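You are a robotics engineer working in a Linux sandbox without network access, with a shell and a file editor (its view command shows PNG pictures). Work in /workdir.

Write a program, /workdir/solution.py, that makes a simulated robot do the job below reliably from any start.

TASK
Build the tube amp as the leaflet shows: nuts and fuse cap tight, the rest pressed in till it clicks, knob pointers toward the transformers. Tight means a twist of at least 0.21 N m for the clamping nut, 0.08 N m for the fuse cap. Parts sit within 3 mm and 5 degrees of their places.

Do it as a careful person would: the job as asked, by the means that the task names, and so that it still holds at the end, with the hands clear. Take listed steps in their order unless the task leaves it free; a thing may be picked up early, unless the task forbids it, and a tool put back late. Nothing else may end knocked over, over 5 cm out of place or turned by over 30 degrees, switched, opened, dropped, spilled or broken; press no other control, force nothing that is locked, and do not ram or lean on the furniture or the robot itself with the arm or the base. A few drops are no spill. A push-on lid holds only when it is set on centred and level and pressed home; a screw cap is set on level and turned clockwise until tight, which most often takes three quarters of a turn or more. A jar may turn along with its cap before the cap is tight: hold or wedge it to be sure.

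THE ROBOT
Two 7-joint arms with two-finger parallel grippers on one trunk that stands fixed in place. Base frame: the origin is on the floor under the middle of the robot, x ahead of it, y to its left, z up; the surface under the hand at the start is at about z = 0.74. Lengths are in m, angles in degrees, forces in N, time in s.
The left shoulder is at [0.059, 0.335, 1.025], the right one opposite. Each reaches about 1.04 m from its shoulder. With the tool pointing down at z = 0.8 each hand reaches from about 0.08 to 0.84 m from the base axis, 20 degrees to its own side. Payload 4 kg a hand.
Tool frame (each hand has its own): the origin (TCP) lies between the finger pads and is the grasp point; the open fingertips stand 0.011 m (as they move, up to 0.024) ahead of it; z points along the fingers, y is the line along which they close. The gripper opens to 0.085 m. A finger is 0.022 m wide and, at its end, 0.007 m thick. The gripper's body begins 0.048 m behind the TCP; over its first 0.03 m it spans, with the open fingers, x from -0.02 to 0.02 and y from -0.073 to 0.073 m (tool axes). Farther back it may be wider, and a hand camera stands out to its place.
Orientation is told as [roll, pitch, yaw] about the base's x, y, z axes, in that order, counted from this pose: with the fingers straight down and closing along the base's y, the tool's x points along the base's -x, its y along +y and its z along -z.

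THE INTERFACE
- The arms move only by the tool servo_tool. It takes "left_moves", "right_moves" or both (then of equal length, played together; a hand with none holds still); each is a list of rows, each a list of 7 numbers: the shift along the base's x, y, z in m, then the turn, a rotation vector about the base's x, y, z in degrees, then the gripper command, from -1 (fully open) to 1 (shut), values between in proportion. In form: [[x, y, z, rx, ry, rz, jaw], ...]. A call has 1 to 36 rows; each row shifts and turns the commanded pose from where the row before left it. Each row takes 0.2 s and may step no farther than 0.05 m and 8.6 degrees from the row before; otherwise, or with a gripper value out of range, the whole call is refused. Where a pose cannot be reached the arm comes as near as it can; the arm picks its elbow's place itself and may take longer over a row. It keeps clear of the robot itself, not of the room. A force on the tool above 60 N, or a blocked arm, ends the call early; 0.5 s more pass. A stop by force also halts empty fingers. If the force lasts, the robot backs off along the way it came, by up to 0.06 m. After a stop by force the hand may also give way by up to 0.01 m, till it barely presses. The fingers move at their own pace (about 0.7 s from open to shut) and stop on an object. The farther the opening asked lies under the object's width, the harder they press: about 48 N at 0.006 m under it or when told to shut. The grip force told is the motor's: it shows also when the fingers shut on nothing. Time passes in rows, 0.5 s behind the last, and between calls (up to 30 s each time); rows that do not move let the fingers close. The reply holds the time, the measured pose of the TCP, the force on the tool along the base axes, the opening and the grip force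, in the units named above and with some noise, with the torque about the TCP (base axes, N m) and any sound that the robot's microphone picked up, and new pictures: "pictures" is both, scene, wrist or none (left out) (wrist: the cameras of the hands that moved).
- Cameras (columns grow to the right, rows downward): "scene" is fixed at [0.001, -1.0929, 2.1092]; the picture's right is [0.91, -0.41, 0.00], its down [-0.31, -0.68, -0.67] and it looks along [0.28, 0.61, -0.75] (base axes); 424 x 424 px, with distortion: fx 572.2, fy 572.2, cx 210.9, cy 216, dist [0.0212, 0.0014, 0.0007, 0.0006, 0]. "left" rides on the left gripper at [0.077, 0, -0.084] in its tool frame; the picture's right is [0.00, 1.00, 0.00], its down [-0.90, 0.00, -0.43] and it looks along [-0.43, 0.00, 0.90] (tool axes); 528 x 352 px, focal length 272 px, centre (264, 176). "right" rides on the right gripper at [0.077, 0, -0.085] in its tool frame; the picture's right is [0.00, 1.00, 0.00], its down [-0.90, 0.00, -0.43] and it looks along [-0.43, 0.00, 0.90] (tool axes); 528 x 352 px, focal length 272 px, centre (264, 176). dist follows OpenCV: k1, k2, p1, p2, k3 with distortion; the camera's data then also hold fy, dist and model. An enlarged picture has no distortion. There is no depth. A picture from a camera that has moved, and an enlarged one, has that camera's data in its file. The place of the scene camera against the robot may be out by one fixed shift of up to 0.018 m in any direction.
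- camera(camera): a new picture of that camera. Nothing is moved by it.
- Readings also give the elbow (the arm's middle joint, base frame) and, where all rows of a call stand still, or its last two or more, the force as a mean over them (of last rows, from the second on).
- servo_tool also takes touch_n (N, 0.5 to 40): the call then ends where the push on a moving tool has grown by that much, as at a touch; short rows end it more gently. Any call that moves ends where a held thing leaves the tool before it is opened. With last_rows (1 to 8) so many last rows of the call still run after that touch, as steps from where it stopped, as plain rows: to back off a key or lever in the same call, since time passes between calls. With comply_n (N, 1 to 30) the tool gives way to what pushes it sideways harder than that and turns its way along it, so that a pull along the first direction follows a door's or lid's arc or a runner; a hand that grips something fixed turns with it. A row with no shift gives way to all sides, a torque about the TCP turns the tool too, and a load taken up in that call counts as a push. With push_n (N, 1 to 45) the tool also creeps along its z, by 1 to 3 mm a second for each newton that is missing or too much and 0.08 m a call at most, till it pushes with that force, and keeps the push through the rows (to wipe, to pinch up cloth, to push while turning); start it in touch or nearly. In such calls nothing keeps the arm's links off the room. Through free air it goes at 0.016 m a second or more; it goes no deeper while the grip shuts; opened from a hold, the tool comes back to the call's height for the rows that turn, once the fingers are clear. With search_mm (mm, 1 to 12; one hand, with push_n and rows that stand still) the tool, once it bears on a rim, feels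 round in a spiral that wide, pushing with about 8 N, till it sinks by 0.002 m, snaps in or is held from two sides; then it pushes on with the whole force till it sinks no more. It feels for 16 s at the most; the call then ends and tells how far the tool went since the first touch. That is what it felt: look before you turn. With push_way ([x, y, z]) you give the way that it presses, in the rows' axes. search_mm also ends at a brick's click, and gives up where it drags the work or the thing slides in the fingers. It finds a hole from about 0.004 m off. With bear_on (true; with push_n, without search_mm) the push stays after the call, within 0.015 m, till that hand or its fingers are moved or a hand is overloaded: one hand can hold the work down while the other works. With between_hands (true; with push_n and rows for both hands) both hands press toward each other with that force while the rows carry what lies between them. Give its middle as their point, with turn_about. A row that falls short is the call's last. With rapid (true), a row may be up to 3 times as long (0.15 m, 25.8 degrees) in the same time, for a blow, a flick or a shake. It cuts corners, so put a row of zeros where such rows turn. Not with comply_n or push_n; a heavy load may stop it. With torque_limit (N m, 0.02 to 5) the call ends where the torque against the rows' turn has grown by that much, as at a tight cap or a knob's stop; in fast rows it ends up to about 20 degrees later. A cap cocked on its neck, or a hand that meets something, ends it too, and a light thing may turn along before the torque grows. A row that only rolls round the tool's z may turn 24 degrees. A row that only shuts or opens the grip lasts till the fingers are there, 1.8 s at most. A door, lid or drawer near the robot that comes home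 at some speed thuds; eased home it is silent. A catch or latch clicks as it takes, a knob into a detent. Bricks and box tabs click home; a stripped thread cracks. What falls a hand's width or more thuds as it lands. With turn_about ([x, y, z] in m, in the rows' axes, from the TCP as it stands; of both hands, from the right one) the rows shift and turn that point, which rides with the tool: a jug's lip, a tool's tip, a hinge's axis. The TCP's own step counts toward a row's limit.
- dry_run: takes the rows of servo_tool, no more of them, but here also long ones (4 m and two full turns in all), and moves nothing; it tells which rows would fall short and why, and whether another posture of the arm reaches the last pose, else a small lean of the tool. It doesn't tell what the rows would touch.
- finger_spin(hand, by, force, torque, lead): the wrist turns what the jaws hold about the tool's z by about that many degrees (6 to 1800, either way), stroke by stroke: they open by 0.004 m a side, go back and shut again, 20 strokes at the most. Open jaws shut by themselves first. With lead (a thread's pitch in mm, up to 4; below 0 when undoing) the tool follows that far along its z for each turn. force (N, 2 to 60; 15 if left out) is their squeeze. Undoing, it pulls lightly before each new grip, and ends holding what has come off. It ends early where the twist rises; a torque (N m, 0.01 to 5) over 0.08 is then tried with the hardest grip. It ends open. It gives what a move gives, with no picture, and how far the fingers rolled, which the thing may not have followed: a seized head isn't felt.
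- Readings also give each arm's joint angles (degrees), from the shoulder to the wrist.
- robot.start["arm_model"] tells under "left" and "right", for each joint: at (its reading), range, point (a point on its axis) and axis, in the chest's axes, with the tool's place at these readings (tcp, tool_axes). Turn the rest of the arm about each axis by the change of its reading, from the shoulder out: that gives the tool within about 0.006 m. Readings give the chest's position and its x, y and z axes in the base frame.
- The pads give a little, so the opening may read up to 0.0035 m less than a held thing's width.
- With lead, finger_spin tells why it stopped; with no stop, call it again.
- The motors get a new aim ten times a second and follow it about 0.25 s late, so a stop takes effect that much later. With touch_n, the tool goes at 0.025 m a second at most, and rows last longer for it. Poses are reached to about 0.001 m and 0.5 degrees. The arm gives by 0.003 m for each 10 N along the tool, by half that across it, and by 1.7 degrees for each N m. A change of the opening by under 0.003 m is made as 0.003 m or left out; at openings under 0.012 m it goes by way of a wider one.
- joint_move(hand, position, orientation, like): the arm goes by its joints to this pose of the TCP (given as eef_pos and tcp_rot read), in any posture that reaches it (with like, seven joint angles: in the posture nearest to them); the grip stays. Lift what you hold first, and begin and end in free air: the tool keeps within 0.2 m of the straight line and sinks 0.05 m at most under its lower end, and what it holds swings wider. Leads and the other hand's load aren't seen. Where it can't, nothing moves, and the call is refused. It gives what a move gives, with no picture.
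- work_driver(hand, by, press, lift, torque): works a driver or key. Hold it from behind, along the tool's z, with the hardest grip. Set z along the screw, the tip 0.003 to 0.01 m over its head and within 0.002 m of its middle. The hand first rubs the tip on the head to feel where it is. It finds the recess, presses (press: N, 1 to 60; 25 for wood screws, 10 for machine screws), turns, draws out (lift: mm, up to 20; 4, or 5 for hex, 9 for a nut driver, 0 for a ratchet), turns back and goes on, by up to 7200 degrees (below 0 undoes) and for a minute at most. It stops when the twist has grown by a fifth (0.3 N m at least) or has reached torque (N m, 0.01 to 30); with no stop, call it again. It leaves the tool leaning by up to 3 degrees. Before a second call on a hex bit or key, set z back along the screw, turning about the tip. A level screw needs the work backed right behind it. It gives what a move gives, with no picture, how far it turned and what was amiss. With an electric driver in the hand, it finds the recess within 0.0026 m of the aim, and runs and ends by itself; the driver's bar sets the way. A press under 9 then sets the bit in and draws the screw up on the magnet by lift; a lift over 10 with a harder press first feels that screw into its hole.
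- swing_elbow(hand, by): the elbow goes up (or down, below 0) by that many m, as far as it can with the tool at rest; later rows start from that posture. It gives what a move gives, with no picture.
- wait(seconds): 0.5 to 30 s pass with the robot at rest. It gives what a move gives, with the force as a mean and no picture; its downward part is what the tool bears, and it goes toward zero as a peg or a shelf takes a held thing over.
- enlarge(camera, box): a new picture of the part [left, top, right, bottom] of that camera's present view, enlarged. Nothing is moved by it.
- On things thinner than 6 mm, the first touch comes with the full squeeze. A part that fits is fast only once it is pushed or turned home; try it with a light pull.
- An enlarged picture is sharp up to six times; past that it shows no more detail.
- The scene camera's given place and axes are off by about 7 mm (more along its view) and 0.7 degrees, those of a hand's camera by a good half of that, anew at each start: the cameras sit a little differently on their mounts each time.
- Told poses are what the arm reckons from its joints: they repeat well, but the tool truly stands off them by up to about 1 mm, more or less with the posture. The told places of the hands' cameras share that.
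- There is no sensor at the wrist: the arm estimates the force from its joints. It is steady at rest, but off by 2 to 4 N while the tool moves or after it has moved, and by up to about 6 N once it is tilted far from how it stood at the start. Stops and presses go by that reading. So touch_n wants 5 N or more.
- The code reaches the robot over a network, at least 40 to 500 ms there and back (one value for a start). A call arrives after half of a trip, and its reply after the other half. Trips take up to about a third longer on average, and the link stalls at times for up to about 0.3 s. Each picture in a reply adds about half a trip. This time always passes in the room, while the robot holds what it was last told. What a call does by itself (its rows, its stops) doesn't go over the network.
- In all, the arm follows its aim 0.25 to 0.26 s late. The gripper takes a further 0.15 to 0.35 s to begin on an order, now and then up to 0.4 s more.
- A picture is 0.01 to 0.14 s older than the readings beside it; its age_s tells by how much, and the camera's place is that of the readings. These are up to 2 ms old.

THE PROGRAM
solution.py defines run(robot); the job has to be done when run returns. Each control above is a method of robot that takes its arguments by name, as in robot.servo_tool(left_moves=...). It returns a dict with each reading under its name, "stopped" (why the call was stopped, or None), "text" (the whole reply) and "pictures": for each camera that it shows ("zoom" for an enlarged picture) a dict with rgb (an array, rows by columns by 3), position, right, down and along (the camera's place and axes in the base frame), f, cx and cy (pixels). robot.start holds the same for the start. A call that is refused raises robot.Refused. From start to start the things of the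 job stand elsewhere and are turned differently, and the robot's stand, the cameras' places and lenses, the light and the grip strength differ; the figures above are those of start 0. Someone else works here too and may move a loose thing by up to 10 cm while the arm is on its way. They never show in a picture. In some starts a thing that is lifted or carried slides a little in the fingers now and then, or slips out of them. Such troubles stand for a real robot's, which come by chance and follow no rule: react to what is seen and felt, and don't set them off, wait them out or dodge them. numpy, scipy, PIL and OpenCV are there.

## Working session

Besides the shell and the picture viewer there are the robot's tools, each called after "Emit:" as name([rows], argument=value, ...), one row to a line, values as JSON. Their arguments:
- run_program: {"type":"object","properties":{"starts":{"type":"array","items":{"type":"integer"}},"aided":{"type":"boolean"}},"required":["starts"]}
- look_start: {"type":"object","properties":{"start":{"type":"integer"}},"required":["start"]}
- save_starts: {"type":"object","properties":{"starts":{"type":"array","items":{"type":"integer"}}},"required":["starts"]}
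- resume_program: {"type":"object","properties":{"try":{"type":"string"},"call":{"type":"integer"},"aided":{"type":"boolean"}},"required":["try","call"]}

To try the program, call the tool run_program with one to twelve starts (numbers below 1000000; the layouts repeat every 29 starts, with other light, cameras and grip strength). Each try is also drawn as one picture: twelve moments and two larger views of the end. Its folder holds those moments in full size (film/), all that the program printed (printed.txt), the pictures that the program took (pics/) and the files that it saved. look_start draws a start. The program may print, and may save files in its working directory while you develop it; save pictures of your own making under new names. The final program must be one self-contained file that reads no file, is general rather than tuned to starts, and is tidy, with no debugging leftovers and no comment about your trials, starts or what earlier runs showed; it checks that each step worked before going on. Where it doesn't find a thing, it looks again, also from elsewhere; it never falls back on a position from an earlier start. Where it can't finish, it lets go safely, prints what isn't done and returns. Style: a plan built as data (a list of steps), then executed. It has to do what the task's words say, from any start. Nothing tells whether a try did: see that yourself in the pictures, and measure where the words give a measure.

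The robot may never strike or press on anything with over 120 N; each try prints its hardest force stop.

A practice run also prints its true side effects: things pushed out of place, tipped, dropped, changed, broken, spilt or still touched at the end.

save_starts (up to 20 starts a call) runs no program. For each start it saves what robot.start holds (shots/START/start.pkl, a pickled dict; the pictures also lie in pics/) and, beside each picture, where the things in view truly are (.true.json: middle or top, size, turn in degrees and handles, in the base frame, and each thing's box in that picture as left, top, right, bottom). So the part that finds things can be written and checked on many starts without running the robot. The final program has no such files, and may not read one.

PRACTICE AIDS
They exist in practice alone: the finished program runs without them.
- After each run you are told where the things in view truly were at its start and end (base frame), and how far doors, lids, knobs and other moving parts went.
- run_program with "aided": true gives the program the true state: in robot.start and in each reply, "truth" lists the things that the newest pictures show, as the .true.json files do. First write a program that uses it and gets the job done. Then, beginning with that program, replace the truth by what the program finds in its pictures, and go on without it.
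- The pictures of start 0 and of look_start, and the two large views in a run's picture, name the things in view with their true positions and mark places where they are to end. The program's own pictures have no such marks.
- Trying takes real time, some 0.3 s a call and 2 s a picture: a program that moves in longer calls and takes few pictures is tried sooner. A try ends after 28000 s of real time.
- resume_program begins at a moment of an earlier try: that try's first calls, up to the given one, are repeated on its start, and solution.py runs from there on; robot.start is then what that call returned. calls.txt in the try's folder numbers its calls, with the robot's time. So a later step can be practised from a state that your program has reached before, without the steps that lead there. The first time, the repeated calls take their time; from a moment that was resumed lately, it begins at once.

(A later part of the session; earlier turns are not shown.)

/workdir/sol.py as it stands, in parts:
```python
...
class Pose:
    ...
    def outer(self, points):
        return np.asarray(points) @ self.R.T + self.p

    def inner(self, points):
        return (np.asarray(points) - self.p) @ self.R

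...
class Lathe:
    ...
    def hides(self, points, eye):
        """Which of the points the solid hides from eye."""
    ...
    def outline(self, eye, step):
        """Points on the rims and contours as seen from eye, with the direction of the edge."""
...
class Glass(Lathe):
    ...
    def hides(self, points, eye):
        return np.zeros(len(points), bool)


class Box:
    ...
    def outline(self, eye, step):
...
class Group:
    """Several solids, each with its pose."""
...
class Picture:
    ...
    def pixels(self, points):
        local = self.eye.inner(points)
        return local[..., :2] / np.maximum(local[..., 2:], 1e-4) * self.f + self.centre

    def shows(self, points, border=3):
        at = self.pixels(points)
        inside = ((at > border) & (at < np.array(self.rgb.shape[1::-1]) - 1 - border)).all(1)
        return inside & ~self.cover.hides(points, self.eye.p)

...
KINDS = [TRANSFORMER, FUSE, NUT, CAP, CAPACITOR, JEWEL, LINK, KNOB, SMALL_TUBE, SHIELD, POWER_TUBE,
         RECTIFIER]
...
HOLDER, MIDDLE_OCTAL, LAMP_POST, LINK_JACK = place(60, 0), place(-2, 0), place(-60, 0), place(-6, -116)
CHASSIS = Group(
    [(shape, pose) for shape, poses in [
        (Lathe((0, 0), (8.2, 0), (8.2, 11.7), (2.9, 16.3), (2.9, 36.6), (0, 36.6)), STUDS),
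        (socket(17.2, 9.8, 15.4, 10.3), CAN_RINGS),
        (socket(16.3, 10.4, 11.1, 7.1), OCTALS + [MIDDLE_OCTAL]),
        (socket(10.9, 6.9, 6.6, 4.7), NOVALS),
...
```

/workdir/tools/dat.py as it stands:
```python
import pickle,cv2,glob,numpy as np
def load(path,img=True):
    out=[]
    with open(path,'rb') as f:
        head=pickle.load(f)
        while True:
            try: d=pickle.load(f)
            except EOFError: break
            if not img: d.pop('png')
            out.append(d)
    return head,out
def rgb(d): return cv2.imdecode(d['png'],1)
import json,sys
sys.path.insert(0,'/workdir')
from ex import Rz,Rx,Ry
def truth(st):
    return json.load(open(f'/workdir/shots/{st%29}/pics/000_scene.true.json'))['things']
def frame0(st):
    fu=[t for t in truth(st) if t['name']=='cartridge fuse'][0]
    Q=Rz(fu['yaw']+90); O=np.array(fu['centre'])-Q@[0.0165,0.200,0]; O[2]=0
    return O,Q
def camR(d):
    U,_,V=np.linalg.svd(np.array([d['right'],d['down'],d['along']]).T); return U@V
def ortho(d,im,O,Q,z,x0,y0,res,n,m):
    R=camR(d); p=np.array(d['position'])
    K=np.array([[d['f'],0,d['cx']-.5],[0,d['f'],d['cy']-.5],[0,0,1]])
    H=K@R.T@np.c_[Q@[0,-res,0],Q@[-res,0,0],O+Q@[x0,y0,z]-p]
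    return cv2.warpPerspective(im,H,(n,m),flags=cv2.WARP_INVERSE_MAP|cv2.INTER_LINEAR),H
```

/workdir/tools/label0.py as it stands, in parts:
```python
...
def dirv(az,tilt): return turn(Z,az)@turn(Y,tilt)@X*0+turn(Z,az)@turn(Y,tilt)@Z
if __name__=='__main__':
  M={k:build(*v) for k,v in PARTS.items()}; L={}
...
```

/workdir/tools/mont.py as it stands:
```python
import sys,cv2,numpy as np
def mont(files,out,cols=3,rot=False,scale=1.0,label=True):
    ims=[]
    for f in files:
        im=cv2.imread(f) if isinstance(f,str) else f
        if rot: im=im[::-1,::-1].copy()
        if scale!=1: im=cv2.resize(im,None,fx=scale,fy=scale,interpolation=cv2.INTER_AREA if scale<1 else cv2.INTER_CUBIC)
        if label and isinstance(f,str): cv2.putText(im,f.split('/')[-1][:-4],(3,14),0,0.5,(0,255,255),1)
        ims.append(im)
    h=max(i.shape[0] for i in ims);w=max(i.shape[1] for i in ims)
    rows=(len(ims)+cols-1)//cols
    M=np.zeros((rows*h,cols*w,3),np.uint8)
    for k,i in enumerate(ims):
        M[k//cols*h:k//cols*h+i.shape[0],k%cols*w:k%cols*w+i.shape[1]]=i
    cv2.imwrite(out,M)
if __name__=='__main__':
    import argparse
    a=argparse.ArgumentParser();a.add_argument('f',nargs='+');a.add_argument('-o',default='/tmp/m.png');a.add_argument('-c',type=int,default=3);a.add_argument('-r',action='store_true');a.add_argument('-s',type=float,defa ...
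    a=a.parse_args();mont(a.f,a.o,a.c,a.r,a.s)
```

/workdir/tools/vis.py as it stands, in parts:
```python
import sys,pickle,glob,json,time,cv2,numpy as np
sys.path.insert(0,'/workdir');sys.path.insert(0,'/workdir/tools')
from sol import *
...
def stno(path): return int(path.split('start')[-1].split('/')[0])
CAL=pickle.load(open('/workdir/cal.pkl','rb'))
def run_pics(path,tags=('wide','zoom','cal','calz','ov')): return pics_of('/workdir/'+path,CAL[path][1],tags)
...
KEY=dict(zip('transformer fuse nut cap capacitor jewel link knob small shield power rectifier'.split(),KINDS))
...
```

View /tmp/m.png

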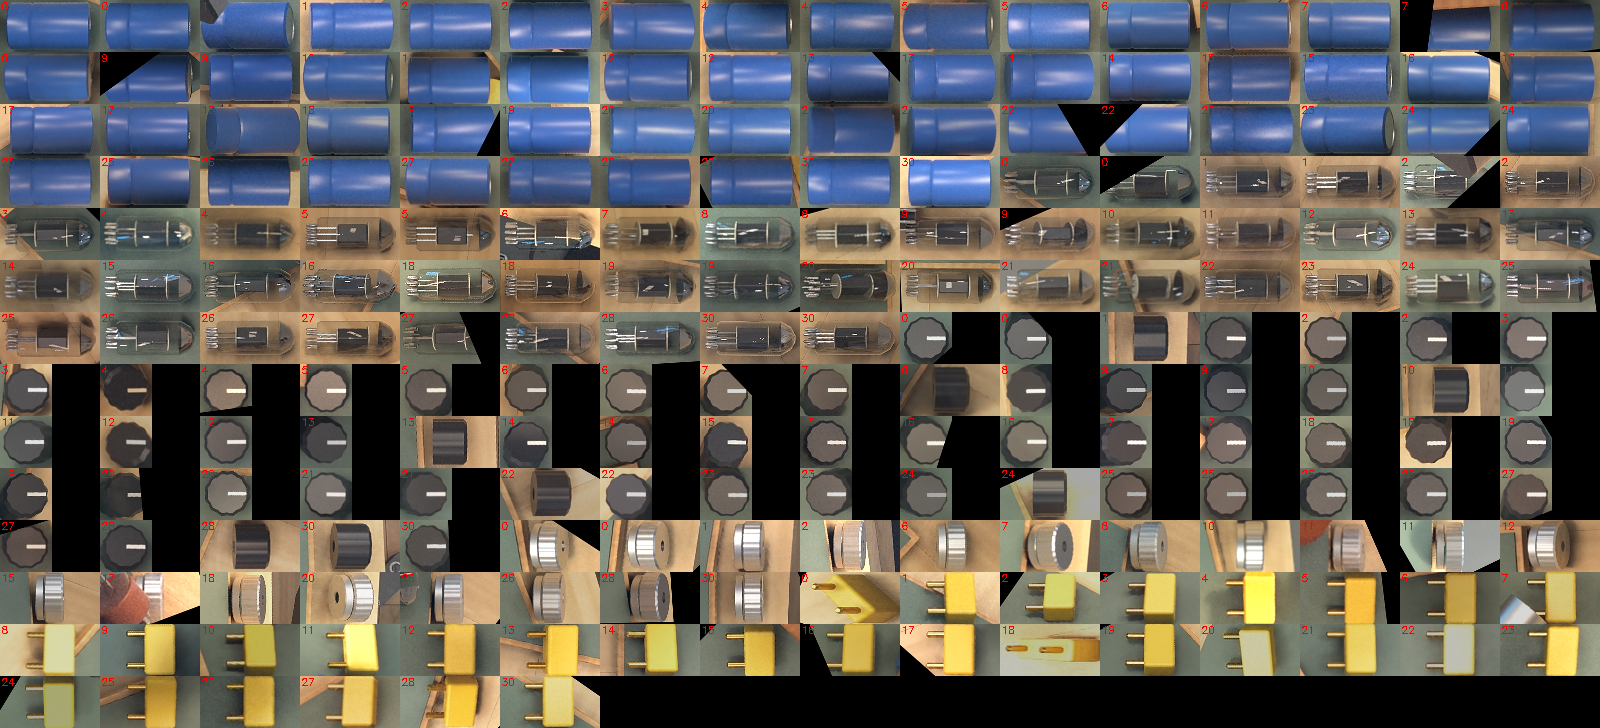

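```bash
cd /workdir && cp labels2.pkl labels.pkl && rm labels2.pkl && mkdir -p net
cat > net/prep.py <<'E'
import sys;sys.path.insert(0,'/workdir/tools')
from vis import *
NAMES=list(KEY)
def record(p,C,items,st):
    """items: [(class index,pose)]"""
    objs=[]
    for j,(k,pose) in enumerate(items):
        K=KINDS[k]; q=p.eye.inner(pose.p)
        if q[2]<.04: continue
        uv=p.pixels(pose.p);m=K.body.reach*p.f/q[2]
        if not(-m<uv[0]<528+m and -m<uv[1]<352+m): continue
        e=pose.inner(p.eye.p);pts,_=K.body.outline(e,.004);pts=pts[~K.body.hides(pts,e)];pts=pose.outer(pts)
        if k==1: pts=pts[pts[:,2]>pose.p[2]-.004]
        ar=Group([(CHASSIS,C)]+[(KINDS[a].body,b) for i,(a,b) in enumerate(items) if i!=j])
        vis=(p.shows(pts,0)&~ar.hides(pts,p.eye.p)).mean() if len(pts) else 0
        if vis>.08: objs.append(np.r_[k,vis,pose.p,pose.z])
    c=C.outer(MIDDLE_OCTAL.p+Z*.005);pts=c+np.array([[np.cos(a),np.sin(a),0] for a in np.arange(12)*.524])*.017
    vis=p.shows(pts,0).mean()
    if vis>.08: objs.append(np.r_[12,vis*(1 if p.shows(c[None],25)[0] else .4),c,C.R[:,0]])
    return dict(jpg=cv2.imencode('.jpg',p.rgb[...,::-1],[cv2.IMWRITE_JPEG_QUALITY,94,cv2.IMWRITE_JPEG_SAMPLING_FACTOR,cv2.IMWRITE_JPEG_SAMPLING_FACTOR_444])[1],
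        R=p.eye.R,p=p.eye.p,f=p.f,c=p.centre,objs=np.array(objs).reshape(-1,8),st=st,C=(C.p,C.R))
if __name__=='__main__':
    L=pickle.load(open('/workdir/labels.pkl','rb'));DB=[]
    for path in CAL:
        st=stno(path);items=[(NAMES.index(o['k']),o['pose']) for o in L[path]]
        for p in run_pics(path,('wide','zoom','cal','calz','ov')):
            if st==1 and p.side=='left': continue
            DB.append(record(p,CAL[path][0],items,st))
    pickle.dump(DB,open('/workdir/net/db0.pkl','wb'))
    O=np.vstack([d['objs'] for d in DB]);print(len(DB),sum(len(d['jpg']) for d in DB)/1e6,[(int((O[O[:,1]>.5,0]==k).sum())) for k in range(13)])
E
cat > net/nn.py <<'E'
import numpy as np
from numpy.lib.stride_tricks import as_strided
# kernel, stride, dilation, fields
ARCH=[(5,2,1,6),(3,2,1,12),(3,1,1,12),(3,2,1,24),(3,1,1,24),(3,1,2,24),(3,1,3,24),(3,1,1,24),(1,1,1,32)]
NC=13;NOUT=NC+2+3+6
F32=np.float32
def expand(W):
    k,_,G,Fi,Fo=W.shape
    return np.stack([np.rot90(np.roll(W,r,2),r) for r in range(4)],4).reshape(k,k,G*Fi,4*Fo)
def reduce_(dW,shape):
    k,_,G,Fi,Fo=shape;dW=dW.reshape(k,k,G,Fi,4,Fo)
    return sum(np.roll(np.rot90(dW[:,:,:,:,r],-r),-r,2) for r in range(4))
def init(rng):
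    P={};G,Fi=1,3
    for i,(k,s,d,Fo) in enumerate(ARCH):
        res=s==1 and Fi==Fo
        P[f'w{i}']=(rng.standard_normal((k,k,G,Fi,Fo))*np.sqrt(2/(k*k*G*Fi))*(.35 if res else 1)).astype(F32);P[f'b{i}']=np.zeros(Fo,F32);G,Fi=4,Fo
    P['w0']-=P['w0'].mean((0,1),keepdims=True)*F32(.6)
    P['wh']=(rng.standard_normal((4*Fi,NOUT))*.01).astype(F32);P['bh']=np.r_[np.full(NC,-5.5),np.zeros(NOUT-NC)].astype(F32)
    return P
def cols(x,k,s,d):
    N,H,W,C=x.shape
    if k==1: return x.reshape(-1,C),H,W
    p=d*(k//2);xp=np.zeros((N,H+2*p,W+2*p,C),F32);xp[:,p:-p,p:-p]=x;h,w=(H-1)//s+1,(W-1)//s+1;t=xp.strides
    v=as_strided(xp,(N,h,w,k,k*C),(t[0],t[1]*s,t[2]*s,t[1],4)) if d==1 else as_strided(xp,(N,h,w,k,k,C),(t[0],t[1]*s,t[2]*s,t[1]*d,t[2]*d,4))
    return v.reshape(N*h*w,-1),h,w
def prepare(P):
    E=[]
    for i,(k,s,d,Fo) in enumerate(ARCH):
        W=expand(P[f'w{i}']);E.append((np.ascontiguousarray(W.reshape(-1,4*Fo)),np.tile(P[f'b{i}'],4),np.ascontiguousarray(W[::-1,::-1].transpose(0,1,3,2).reshape(-1,W.shape[2]))))
    return E
def forward(P,E,x,keep=None):
    for (k,s,d,Fo),(W,b,_) in zip(ARCH,E):
        c,h,w=cols(x,k,s,d);y=c@W;y+=b;y=y.reshape(len(x),h,w,-1);res=y.shape==x.shape
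        if res: y+=x
        np.maximum(y,0,out=y)
        if keep is not None: keep.append((c,y,x.shape,res))
        x=y
    return x@P['wh']+P['bh']
def backward(P,E,keep,g,G):
    x=keep[-1][1];g2=g.reshape(-1,NOUT);G['wh']=G.get('wh',0)+x.reshape(len(g2),-1).T@g2;G['bh']=G.get('bh',0)+g2.sum(0)
    g=(g2@P['wh'].T).reshape(x.shape)
    for i in range(len(ARCH)-1,-1,-1):
        k,s,d,Fo=ARCH[i];c,y,xs,res=keep[i];g*=y>0;g2=g.reshape(len(c),-1)
        G[f'w{i}']=G.get(f'w{i}',0)+c.T@g2;G[f'b{i}']=G.get(f'b{i}',0)+np.ones(len(c),F32)@g2
        if i==0: break
        if s==1:
            dx=(cols(g,k,1,d)[0]@E[i][2]).reshape(xs)
            if res: dx+=g
        else:
            N,H,W,C=xs;h,w=y.shape[1:3];dx=np.zeros((N,H+2,W+2,C),F32);Wk=E[i][0].reshape(3,3,C,-1)
            for a in range(3):
                for b in range(3): dx[:,a:a+2*h-1:2,b:b+2*w-1:2]+=(g2@Wk[a,b].T).reshape(N,h,w,C)
            dx=np.ascontiguousarray(dx[:,1:-1,1:-1])
        g=dx
def ns(M):
    T=M.shape[0]>M.shape[1];Xm=(M.T if T else M)/(np.linalg.norm(M)+1e-12)
    for _ in range(5):
        A=Xm@Xm.T;Xm=3.4445*Xm+(-4.775*A+2.0315*A@A)@Xm
    return Xm.T if T else Xm
E
cat > net/data.py <<'E'
import numpy as np,cv2,pickle,glob
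from nn import NC,NOUT
cv2.setNumThreads(0)
S=137;RES=.00075;n=(S-1)//8+1
def unit(v): return v/np.linalg.norm(v)
def cross(a,b): return np.array([a[1]*b[2]-a[2]*b[1],a[2]*b[0]-a[0]*b[2],a[0]*b[1]-a[1]*b[0]])
def basis(z,x):
    z=unit(z);x=unit(x-z*(z@x));return np.array([x,cross(z,x),z]).T
def warp(d,im,T,B,res,size):
    K=np.array([[d['f'],0,d['c'][0]],[0,d['f'],d['c'][1]],[0,0,1]]);h=res/2
    H=K@d['R'].T@np.c_[B[:,0]*h,B[:,1]*h,T-d['p']-(size-.5)*h*(B[:,0]+B[:,1])]
    t=cv2.warpPerspective(im,H,(2*size,2*size),flags=cv2.WARP_INVERSE_MAP|cv2.INTER_LINEAR,borderValue=(90,90,90))
    return cv2.resize(t,(size,size),interpolation=cv2.INTER_AREA)
def norm(t):
    x=np.log(t.astype(np.float32)+24);lum=x@np.full(3,1/3,np.float32)
    return 2*(lum-cv2.blur(lum,(81,81)))[...,None]+4*(x-lum[...,None])
gy,gx=np.mgrid[:n,:n].astype(np.float32)
NOISE=np.random.default_rng(0).standard_normal((400,400,3)).astype(np.float32)
def targets(d,T,B,res,objs):
    heat=np.zeros((n,n,NC),np.float32);care=np.ones((n,n,NC),np.float32);reg=[];dist=np.linalg.norm(T-d['p']);hand=np.linalg.det(B)
    for o in objs:
        k=int(o[0]);q=(o[2:5]-d['p'])@B
        if q[2]<.02: continue
        c=(q[:2]/q[2]*dist/res+(S-1)/2)/8
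        if c.min()<-4 or c.max()>n+3: continue
        r2=(gx-c[0])**2+(gy-c[1])**2;sc=dist/q[2]*RES/res
        edge=min(c.min(),n-1-c.max())
        if o[1]<.45 or edge<1 or not .62<sc<1.6: care[r2<12,k]=0;continue
        heat[...,k]=np.maximum(heat[...,k],np.exp(-r2/(2*.85**2)))
        if edge>2.5:
            Bo=basis(o[2:5]-d['p'],B[:,0]);Bo[:,1]*=hand;reg.append((k,c,o[5:8]@Bo,r2,o[1],sc))
    return heat,care,reg
class Data:
    def __init__(s,DB,seed=0):
        s.DB=DB;s.rng=np.random.default_rng(seed);s.by=[[] for _ in range(NC)];s.w=[[] for _ in range(NC)];s.hard=[]
        for i,d in enumerate(DB):
            for j,o in enumerate(d['objs']):
                res=np.linalg.norm(o[2:5]-d['p'])/d['f']*1e3
                if o[1]>.45 and res<1.9:
                    s.by[int(o[0])].append((i,j,(1 if res<.7 else .45 if res<1.25 else .15)*d.get('w',1),o[7]))
        for k in range(NC):
            a=np.array(s.by[k]);b=np.digitize(a[:,3],[-.6,.6,.97]);cnt=np.bincount(b,a[:,2],4)
            w=a[:,2]/np.sqrt(cnt[b]);s.by[k]=a[:,:2].astype(int);s.w[k]=np.cumsum(w/w.sum())
        s.pk=np.cumsum(unit(np.array([.6,.5,1.5,1,1.1,.9,.9,1.2,1.2,1.3,1,.9,.35]))**1);s.pk/=s.pk[-1]
    def crop(s,d,im,T,aug=True):
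        r=s.rng;B=basis(T-d['p'],r.standard_normal(3))
        if r.random()<.5 and aug: B[:,1]*=-1
        res=RES*(np.exp(r.normal()*.09) if aug else 1)
        t=warp(d,im,T,B,res,S).astype(np.float32)
        if aug:
            if r.random()<.3: t=cv2.GaussianBlur(t,(0,0),r.uniform(.4,1.1))
            elif r.random()<.2: t+=(t-cv2.GaussianBlur(t,(0,0),1.2))*r.uniform(.2,1)
            g=t@np.full(3,1/3,np.float32);t=g[...,None]+(t-g[...,None])*np.float32(np.exp(r.normal()*.15))
            if r.random()<.3:
                m=cv2.resize(r.standard_normal((3,3)).astype(np.float32),(S,S),interpolation=cv2.INTER_CUBIC);t*=np.exp(np.tanh(m*r.uniform(1,8))*r.uniform(.05,.3))[...,None].astype(np.float32)
            t=128*(np.maximum(t,0)/128)**np.float32(np.exp(r.normal()*.12))*np.exp(r.normal()*.22+r.normal(size=3)*.055).astype(np.float32)
            a,b=r.integers(0,400-S,2);t+=NOISE[a:a+S,b:b+S]*np.float32(r.random()**2*5);t=np.clip(t,0,255)
        return (norm(t),*targets(d,T,B,res,d['objs']),(d,T))
    def samples(s,aug=True):
        r=s.rng
        while True:
            k=int(np.searchsorted(s.pk,r.random()));i,j=s.by[k][min(len(s.w[k])-1,np.searchsorted(s.w[k],r.random()))];d=s.DB[i];im=cv2.imdecode(d['jpg'],1)[...,::-1].copy();c=d['objs'][j,2:5]
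            ray=unit(c-d['p']);T=c+r.uniform(-1,1,3)*(.006 if k>=10 else .015);T=T+ray*(((.765-T[2])/ray[2]) if r.random()<.4 and ray[2]<-.4 and T[2]<.81 else 0)
            yield s.crop(d,im,T,aug)
            if r.random()<.2:
                for _ in range(10):
                    ray=d['R']@np.r_[(r.uniform([0,0],[528,352])-d['c'])/d['f'],1]
                    if ray[2]/np.linalg.norm(ray)>-.42: continue
                    T=d['p']+ray*(.765-d['p'][2])/ray[2];q=(T-d['C'][0])@d['C'][1]
                    if abs(q[1])<.72 and -.36<q[0]<.45: yield s.crop(d,im,T,aug);break
            if s.hard and r.random()<.1:
                d,T=s.hard[r.integers(len(s.hard))];yield s.crop(d,cv2.imdecode(d['jpg'],1)[...,::-1].copy(),T+r.normal(size=3)*.008,aug)
IU=np.triu_indices(3)
def loss(out,heat,care,reg):
    g=np.zeros_like(out);z=out[...,:NC];p=1/(1+np.exp(-np.clip(z,-30,30)));e=p-heat
    w=care*(np.abs(e)+.15*heat+.02);g[...,:NC]=w*e*1.5
    st=dict(h=[float((care*e*e).sum())],fp=[float((p*care*(heat.max(-1,keepdims=True)*0+heat<.002)).max())])
    for k,c,a,r2,vis,sc in reg:
        m=r2<2.3;w=np.exp(-r2[m]/2);w=(w/w.sum()*(1 if vis>.7 else .5))[:,None];o=out[m][:,NC:];G=np.zeros_like(o)
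        e=o[:,:2]-np.c_[c[0]-gx[m],c[1]-gy[m]];ne=np.linalg.norm(e,axis=1,keepdims=True);G[:,:2]=e/np.sqrt(ne**2+.15**2)*.6
        eo=o[:,5:]-np.outer(a,a)[IU];no=np.linalg.norm(eo,axis=1,keepdims=True);G[:,5:]=eo/np.sqrt(no**2+.1**2)*1.2
        v=o[:,2:5];l=v@a
        if k==0: G[:,2:5]=.05*v
        else: G[:,2:5]=(-(1/(1+np.exp(np.clip(l,-30,30)))-.004)[:,None]*a+.04*(v-l[:,None]*a))*1.2
        g[m,NC:]+=G*w;j=r2[m].argmin()
        st.setdefault('off',[]).append(float(ne[j,0])*6);st.setdefault('ang',[]).append(float(no[j,0])*48)
        if k: st.setdefault('sg',[]).append(float(l[j]<0))
        st.setdefault('cls',[]).append((k,float(p[m][:,k].max()),float(l[j]),float(no[j,0])*48,float(ne[j,0])*6,float(p[m].max(0).argmax()==k)))
    return g,st
E
cat > net/train.py <<'E'
import os;os.environ['OPENBLAS_NUM_THREADS']=os.environ.get('T','1')
import sys,time,argparse;from data import *;from nn import *
import collections
ap=argparse.ArgumentParser();ap.add_argument('name');ap.add_argument('steps',type=int);ap.add_argument('--init');ap.add_argument('--lr',type=float,default=1);ap.add_argument('--val',default='');ap.add_argument('--q',type=float,default=0);A=ap.parse_args()
DB=sum([pickle.load(open(f,'rb')) for f in sorted(glob.glob('/workdir/net/db*.pkl'))],[]);VAL=[int(v) for v in A.val.split(',') if v]
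tr=Data([d for d in DB if d['st']%29 not in VAL],int(time.time()));gen=tr.samples()
va=Data([d for d in DB if d['st']%29 in VAL] if VAL else DB,1);vg=va.samples(False);V=[(s[0].astype(np.float16),)+s[1:4] for s,_ in zip(vg,range(700))]
P=pickle.load(open(A.init,'rb')) if A.init else init(np.random.default_rng(0))
M={k:np.zeros_like(v) for k,v in P.items()};M2={k:np.zeros_like(v) for k,v in P.items()};BS=24;MB=2
def quant(P):
    if not A.q: return P
    Q=dict(P)
    for k,v in P.items():
        if k[0]=='w' and k not in('w0','wh'): s=v.std()*A.q;Q[k]=(np.rint(v/s)*s).astype(F32)
    return Q
def summary(st): return ' '.join(f'{k} {np.mean(v):.3f}' for k,v in st.items() if k!='cls')
st=collections.defaultdict(list);t0=time.time()
for it in range(1,A.steps+1):
    Q=quant(P);E=prepare(Q);G={}
    for _ in range(BS//MB):
        b=[next(gen) for _ in range(MB)];keep=[];out=forward(Q,E,np.stack([s[0] for s in b]),keep);g=[]
        for o,s in zip(out,b):
            gi,si=loss(o,*s[1:4]);g.append(gi)
            for k,v in si.items(): st[k]+=v
            if si['fp'][0]>.22 and it>500: tr.hard.append(s[4]);del tr.hard[:-1500]
        backward(Q,E,keep,np.stack(g),G)
    lr=A.lr*min(1,it/100)*min(1,max(.01,(1-it/A.steps)/.75))
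    for k in P:
        g=G[k]/BS
        if k[0]=='w' and k!='wh':
            g=reduce_(g,P[k].shape);M[k]=.93*M[k]+g;u=(g+.93*M[k]).reshape(-1,g.shape[-1])
            P[k]=(P[k]*(1-lr*4e-4)-lr*.012*ns(u).reshape(g.shape)).astype(F32)
        else:
            if k[0]=='b' and k!='bh': g=g.reshape(4,-1).sum(0)
            M[k]=.9*M[k]+.1*g;M2[k]=.99*M2[k]+.01*g*g
            P[k]=(P[k]-lr*.002*M[k]/(np.sqrt(M2[k]/(1-.99**it))+1e-8)).astype(F32)
    if it%1000==0 or it in(20,200) or it==A.steps:
        pickle.dump(P,open(f'/workdir/net/{A.name}.pkl','wb'));Q=quant(P);E=prepare(Q);sv=collections.defaultdict(list)
        for s in V if it>20 else V[:10]:
            for k,v in loss(forward(Q,E,s[0][None].astype(F32))[0],*s[1:])[1].items(): sv[k]+=v
        print(it,f'{time.time()-t0:.0f}s',summary(st),'| val',summary(sv),flush=True);st.clear()
        if it%5000==0 or it==A.steps:
            c=np.array(sv['cls'])
            for k in range(NC): q=c[c[:,0]==k];print(f'  {k}: n {len(q)} p {q[:,1].mean():.2f} p<.25 {(q[:,1]<.25).mean():.2f} cls {q[:,5].mean():.2f} wrong sign {(q[:,2]<0).mean():.3f} ang {np.median(q[:,3]):.1f} off {np.median(q[:,4]):.1f}',flush=True)
E
time python3 net/prep.py; cd net; time python3 train.py t0 200 --val 3,12,21,27
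```

```text
4678 279.914533 [1603, 993, 1415, 820, 1906, 900, 806, 1902, 1494, 1934, 1572, 828, 1165]
20 6s h 2.457 fp 0.005 off 2.347 ang 39.917 sg 0.486 | val h 2.531 fp 0.006 off 1.997 ang 34.492 sg 0.500
200 64s h 2.480 fp 0.187 off 2.570 ang 32.397 sg 0.285 | val h 1.592 fp 0.223 off 2.266 ang 26.089 sg 0.229
  0: n 34 p 0.60 p<.25 0.18 cls 0.91 wrong sign 0.294 ang 28.5 off 2.2
  1: n 25 p 0.33 p<.25 0.08 cls 1.00 wrong sign 0.000 ang 27.1 off 1.9
  2: n 71 p 0.61 p<.25 0.04 cls 0.96 wrong sign 0.197 ang 23.9 off 1.8
  3: n 47 p 0.33 p<.25 0.26 cls 0.60 wrong sign 0.000 ang 20.5 off 1.5
  4: n 49 p 0.66 p<.25 0.04 cls 1.00 wrong sign 0.367 ang 20.8 off 2.0
  5: n 47 p 0.91 p<.25 0.00 cls 1.00 wrong sign 0.000 ang 25.6 off 1.9
  6: n 48 p 0.54 p<.25 0.06 cls 1.00 wrong sign 0.062 ang 33.6 off 3.0
  7: n 60 p 0.54 p<.25 0.03 cls 0.97 wrong sign 0.017 ang 24.8 off 1.3
  8: n 63 p 0.21 p<.25 0.76 cls 0.63 wrong sign 0.349 ang 27.3 off 2.6
  9: n 75 p 0.52 p<.25 0.16 cls 0.96 wrong sign 0.520 ang 21.3 off 2.0
  10: n 61 p 0.29 p<.25 0.36 cls 0.66 wrong sign 0.557 ang 26.2 off 2.7
  11: n 55 p 0.28 p<.25 0.40 cls 0.55 wrong sign 0.018 ang 25.3 off 2.7
  12: n 19 p 0.73 p<.25 0.00 cls 0.95 wrong sign 0.526 ang 31.8 off 1.3
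real	0m52.040s
user	0m50.335s
sys	0m1.424s

real	1m5.631s
user	1m5.213s
sys	0m0.315s
```

```bash
cd /workdir/net; export OMP_NUM_THREADS=1 OPENBLAS_NUM_THREADS=1; nohup python3 train.py t1 15000 --val 3,12,21,27 > t1.log 2>&1 &
sleep 2; cd /workdir; ls; ls src net tools
```

```text
__pycache__
build.py
cal.pkl
collect1.py
ex.py
labels.pkl
net
pics
runs
shots
sol.py
solution.py
src
start0
tools
net:
data.py
db0.pkl
nn.py
prep.py
t0.pkl
t1.log
train.py

src:
00_head.py
10_geometry.py
20_hand.py
30_edges.py
40_parts.py

tools:
ba0.py
bench0.py
chassis0.py
chassis1.py
chassis2.py
close.py
dat.py
extra.py
geo.py
he.py
label0.py
label1.py
label2.py
label3.py
label4.py
leaf0.py
mont.py
mos2.py
mosaic.py
parts0.py
sh.py
side0.py
vis.py
```

```bash
cd /workdir; cat src/00_head.py src/10_geometry.py src/20_hand.py
```

```text
"""Builds the tube amp as its leaflet shows, with two arms and their hand cameras."""
import base64
import itertools
import zlib
from dataclasses import dataclass, field

import cv2
import numpy as np
from scipy.spatial.transform import Rotation
# ---------------------------------------------------------------- geometry

MM = 0.001
X, Y, Z = np.eye(3)


def unit(v):
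    v = np.asarray(v, float)
    return v / np.maximum(np.linalg.norm(v, axis=-1, keepdims=True), 1e-12)


def angle(a, b):
    """The angle between two directions, in degrees."""
    return float(np.degrees(np.arccos(np.clip(unit(a) @ unit(b), -1, 1))))


def turn(axis, degrees):
    return cv2.Rodrigues(np.radians(degrees) * unit(axis))[0]


def turn_vector(matrix):
    """A rotation as a vector, in degrees."""
    return Rotation.from_matrix(matrix).as_rotvec(degrees=True)


def axes(z, x=(1, 0.001, 0.002)):
    """A rotation with the given z axis, and its x axis as near to x as can be."""
    z = unit(z)
    x = unit(np.asarray(x, float) - z * (z @ x))
    return np.column_stack([x, np.cross(z, x), z])


class Pose:
    """A rigid placement: outer point = R @ inner point + p."""

    def __init__(self, p=(0, 0, 0), R=np.eye(3)):
        self.p, self.R = np.array(p, float), np.array(R, float)

    def __matmul__(self, other):
        return Pose(self.outer(other.p), self.R @ other.R)

    def inverse(self):
        return Pose(-self.p @ self.R, self.R.T)

    def outer(self, points):
        return np.asarray(points) @ self.R.T + self.p

    def inner(self, points):
        return (np.asarray(points) - self.p) @ self.R

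    def shifted(self, shift):
        return Pose(self.p + shift, self.R)

    def nudged(self, twist):
        """Moved along and about its own axes: a shift in m, then a rotation vector in rad."""
        return self @ Pose(twist[:3], cv2.Rodrigues(np.array(twist[3:6], float))[0])

    def toward(self, other, share):
        spin = np.radians(turn_vector(other.R @ self.R.T)) * share
        return Pose(self.p + (other.p - self.p) * share, cv2.Rodrigues(spin)[0] @ self.R)

    @property
    def z(self):
        return self.R[:, 2]


class Lathe:
    """A solid of revolution about z.

    Its profile, (radius, height) in mm, starts on the axis below and ends on it above.
    A sharp corner is a visible rim; so is a point on a straight run, where the colour changes.
    """
    CELL, BORDER = 0.2 * MM, 0.012

    def __init__(self, *profile):
        self.profile = np.array(profile, float) * MM
        self.radius = self.profile[:, 0].max()
        self.bottom, self.top = self.profile[:, 1].min(), self.profile[:, 1].max()
        self.middle = Z * (self.bottom + self.top) / 2
        self.reach = np.hypot(self.radius, (self.top - self.bottom) / 2)
        runs = unit(np.diff(self.profile, axis=0))
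        self.normals = runs[:, ::-1] * [1, -1]
        bends = (runs[:-1] * runs[1:]).sum(1)
        self.is_rim = (bends < 0.75) | (bends > 0.99999)
        self.origin = np.array([-self.radius, self.bottom]) - self.BORDER
        self.size = np.array([2 * self.radius, self.top - self.bottom]) + 2 * self.BORDER
        solid = np.zeros((self.size[::-1] / self.CELL).astype(int) + 2, np.uint8)
        section = np.vstack([self.profile, self.profile[::-1] * [-1, 1]])
        cv2.fillPoly(solid, [np.rint((section - self.origin) / self.CELL).astype(np.int32)], 1)
        outside, inside = (cv2.distanceTransform(m, cv2.DIST_L2, 0) for m in (1 - solid, solid))
        self.depths = (outside - np.maximum(inside - 1, 0)) * self.CELL

    def distance(self, points):
        """Signed distance to the surface, below zero inside."""
        r = np.hypot(points[..., 0], points[..., 1]) - self.origin[0]
        z = points[..., 2] - self.origin[1]
        near_r, near_z = np.minimum(r, self.size[0]), np.clip(z, 0, self.size[1])
        cell = ((near_z / self.CELL + 0.5).astype(int), (near_r / self.CELL + 0.5).astype(int))
        return self.depths[cell] + np.hypot(r - near_r, z - near_z)

    def hides(self, points, eye):
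        """Which of the points the solid hides from eye."""
        rays = unit(eye - points)
        nearest = ((self.middle - points) * rays).sum(1)
        first = np.maximum(nearest - self.reach, 0.7 * MM)
        last = np.maximum(nearest + self.reach, first)
        steps = first[:, None] + (last - first)[:, None] * np.linspace(0, 1, 24) ** 1.5
        return self.distance(points[:, None] + rays[:, None] * steps[..., None]).min(1) < -0.15 * MM

    def outline(self, eye, step):
        """Points on the rims and contours as seen from eye, with the direction of the edge."""
        points, tangents = [], []
        away, bearing = np.hypot(eye[0], eye[1]), np.arctan2(eye[1], eye[0])
        level = self.profile[:-1, 0] * self.normals[:, 0]
        level = level - self.normals[:, 1] * (eye[2] - self.profile[:-1, 1])
        for k, (r, z) in enumerate(self.profile[1:-1]):
            phi = np.linspace(0, 2 * np.pi, max(10, int(2 * np.pi * r / step)), endpoint=False)
            if not self.is_rim[k]:
                facing = np.outer(self.normals[k:k + 2, 0], away * np.cos(phi - bearing))
                facing = facing > level[k:k + 2, None]
                phi = phi[facing[0] != facing[1]]
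            c, s = np.cos(phi), np.sin(phi)
            points.append(np.column_stack([r * c, r * s, z + 0 * c]))
            tangents.append(np.column_stack([-s, c, 0 * c]))
        for k, (a, b) in enumerate(zip(self.profile, self.profile[1:])):
            count = int(round(np.linalg.norm(b - a) / step))
            if count and abs(level[k]) < self.normals[k, 0] * away:
                r, z = (a + np.outer((np.arange(count) + 0.5) / count, b - a)).T
                for side in (-1, 1):
                    phi = bearing + side * np.arccos(level[k] / (self.normals[k, 0] * away))
                    out = np.array([np.cos(phi), np.sin(phi), 0])
                    points.append(np.outer(r, out) + np.outer(z, Z))
                    along = unit(out * (b - a)[0] + Z * (b - a)[1])
                    tangents.append(np.tile(along, (count, 1)))
        return np.vstack(points), np.vstack(tangents)


class Glass(Lathe):
    """A solid of revolution that can be seen through."""

    def hides(self, points, eye):
        return np.zeros(len(points), bool)


class Box:
    """A block between two corners, given in mm."""

    def __init__(self, low, high):
        low, high = np.array(low, float) * MM, np.array(high, float) * MM
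        self.middle, self.half = (low + high) / 2, abs(high - low) / 2
        self.reach = np.linalg.norm(self.half)

    def distance(self, points):
        beyond = abs(points - self.middle) - self.half
        return np.linalg.norm(np.maximum(beyond, 0), axis=-1) + np.minimum(beyond.max(-1), 0)

    def hides(self, points, eye):
        rays = eye - points + 1e-9
        walls = [(self.middle + side * (self.half - 0.1 * MM) - points) / rays for side in (-1, 1)]
        enters, leaves = np.minimum(*walls).max(1), np.maximum(*walls).min(1)
        return (enters < leaves) & (leaves > 0) & (enters < 1)

    def outline(self, eye, step):
        points, tangents = [], []
        for k, a, b in itertools.product(range(3), (-1, 1), (-1, 1)):
            count = min(int(2 * self.half[k] / step), 30)
            along = np.outer((np.arange(count) + 0.5) / max(count, 1) * 2 - 1, np.eye(3)[k])
            points.append(self.middle + (along + np.roll([0, a, b], k)) * self.half)
            tangents.append(np.tile(np.eye(3)[k], (count, 1)))
        return np.vstack(points), np.vstack(tangents)


class Group:
    """Several solids, each with its pose."""

    def __init__(self, members):
        self.members = list(members)
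        self.middles = np.array([pose.outer(shape.middle) for shape, pose in self.members])
        self.reaches = np.array([shape.reach for shape, _ in self.members])
        self.middle = self.middles.mean(0)
        self.reach = (np.linalg.norm(self.middles - self.middle, axis=1) + self.reaches).max()

    def distance(self, points, limit=0.03):
        """As for a single solid, but no more than limit."""
        flat = points.reshape(-1, 3)
        result = np.full(len(flat), limit)
        squares = (flat ** 2).sum(1) - 2 * self.middles @ flat.T
        near = squares < ((self.reaches + limit) ** 2 - (self.middles ** 2).sum(1))[:, None]
        for k in np.flatnonzero(near.any(1)):
            shape, pose = self.members[k]
            which = np.flatnonzero(near[k])
            result[which] = np.minimum(result[which], shape.distance(pose.inner(flat[which])))
        return result.reshape(points.shape[:-1])

    def hides(self, points, eye):
        hidden = np.zeros(len(points), bool)
        aside = ((self.middles - eye) ** 2).sum(1) - (unit(points - eye) @ (self.middles - eye).T) ** 2
        near = aside < self.reaches ** 2
        for k in np.flatnonzero(near.any(0)):
            shape, pose = self.members[k]
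            which = np.flatnonzero(near[:, k] & ~hidden)
            hidden[which] = shape.hides(pose.inner(points[which]), pose.inner(eye))
        return hidden

    def outline(self, eye, step):
        points, tangents = [], []
        for shape, pose in self.members:
            own, along = shape.outline(pose.inner(eye), step)
            points.append(pose.outer(own))
            tangents.append(along @ pose.R.T)
        return np.vstack(points), np.vstack(tangents)
# ---------------------------------------------------------------- the hand

FULL_OPENING = 0.085
PAD_LENGTH = 0.0375


def fingertip(opening):
    """How far the fingertips stand ahead of the TCP: they swing forward as they close."""
    return np.sqrt(0.0571 ** 2 - (0.0376 - (FULL_OPENING - opening) / 2) ** 2) - 0.032


def finger_poses(opening):
    """The two fingers in the tool frame: origin at the tip of the pad's face, y outward."""
    return [Pose([0, side * opening / 2, fingertip(opening)], np.diag([side, side, 1]))
            for side in (1, -1)]


FINGER_BLOCKS = [Box((-11.3, 0, -39), (11.3, 8.5, 0.3)), Box((-12, 6, -40), (12, 14, -12)),
                 Box((-20, 0, -100), (20, 32, -38))]


def hand_shadow(opening):
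    """The parts of the hand that come into its own camera's view."""
    return Group((block, pose) for pose in finger_poses(opening) for block in FINGER_BLOCKS)
```

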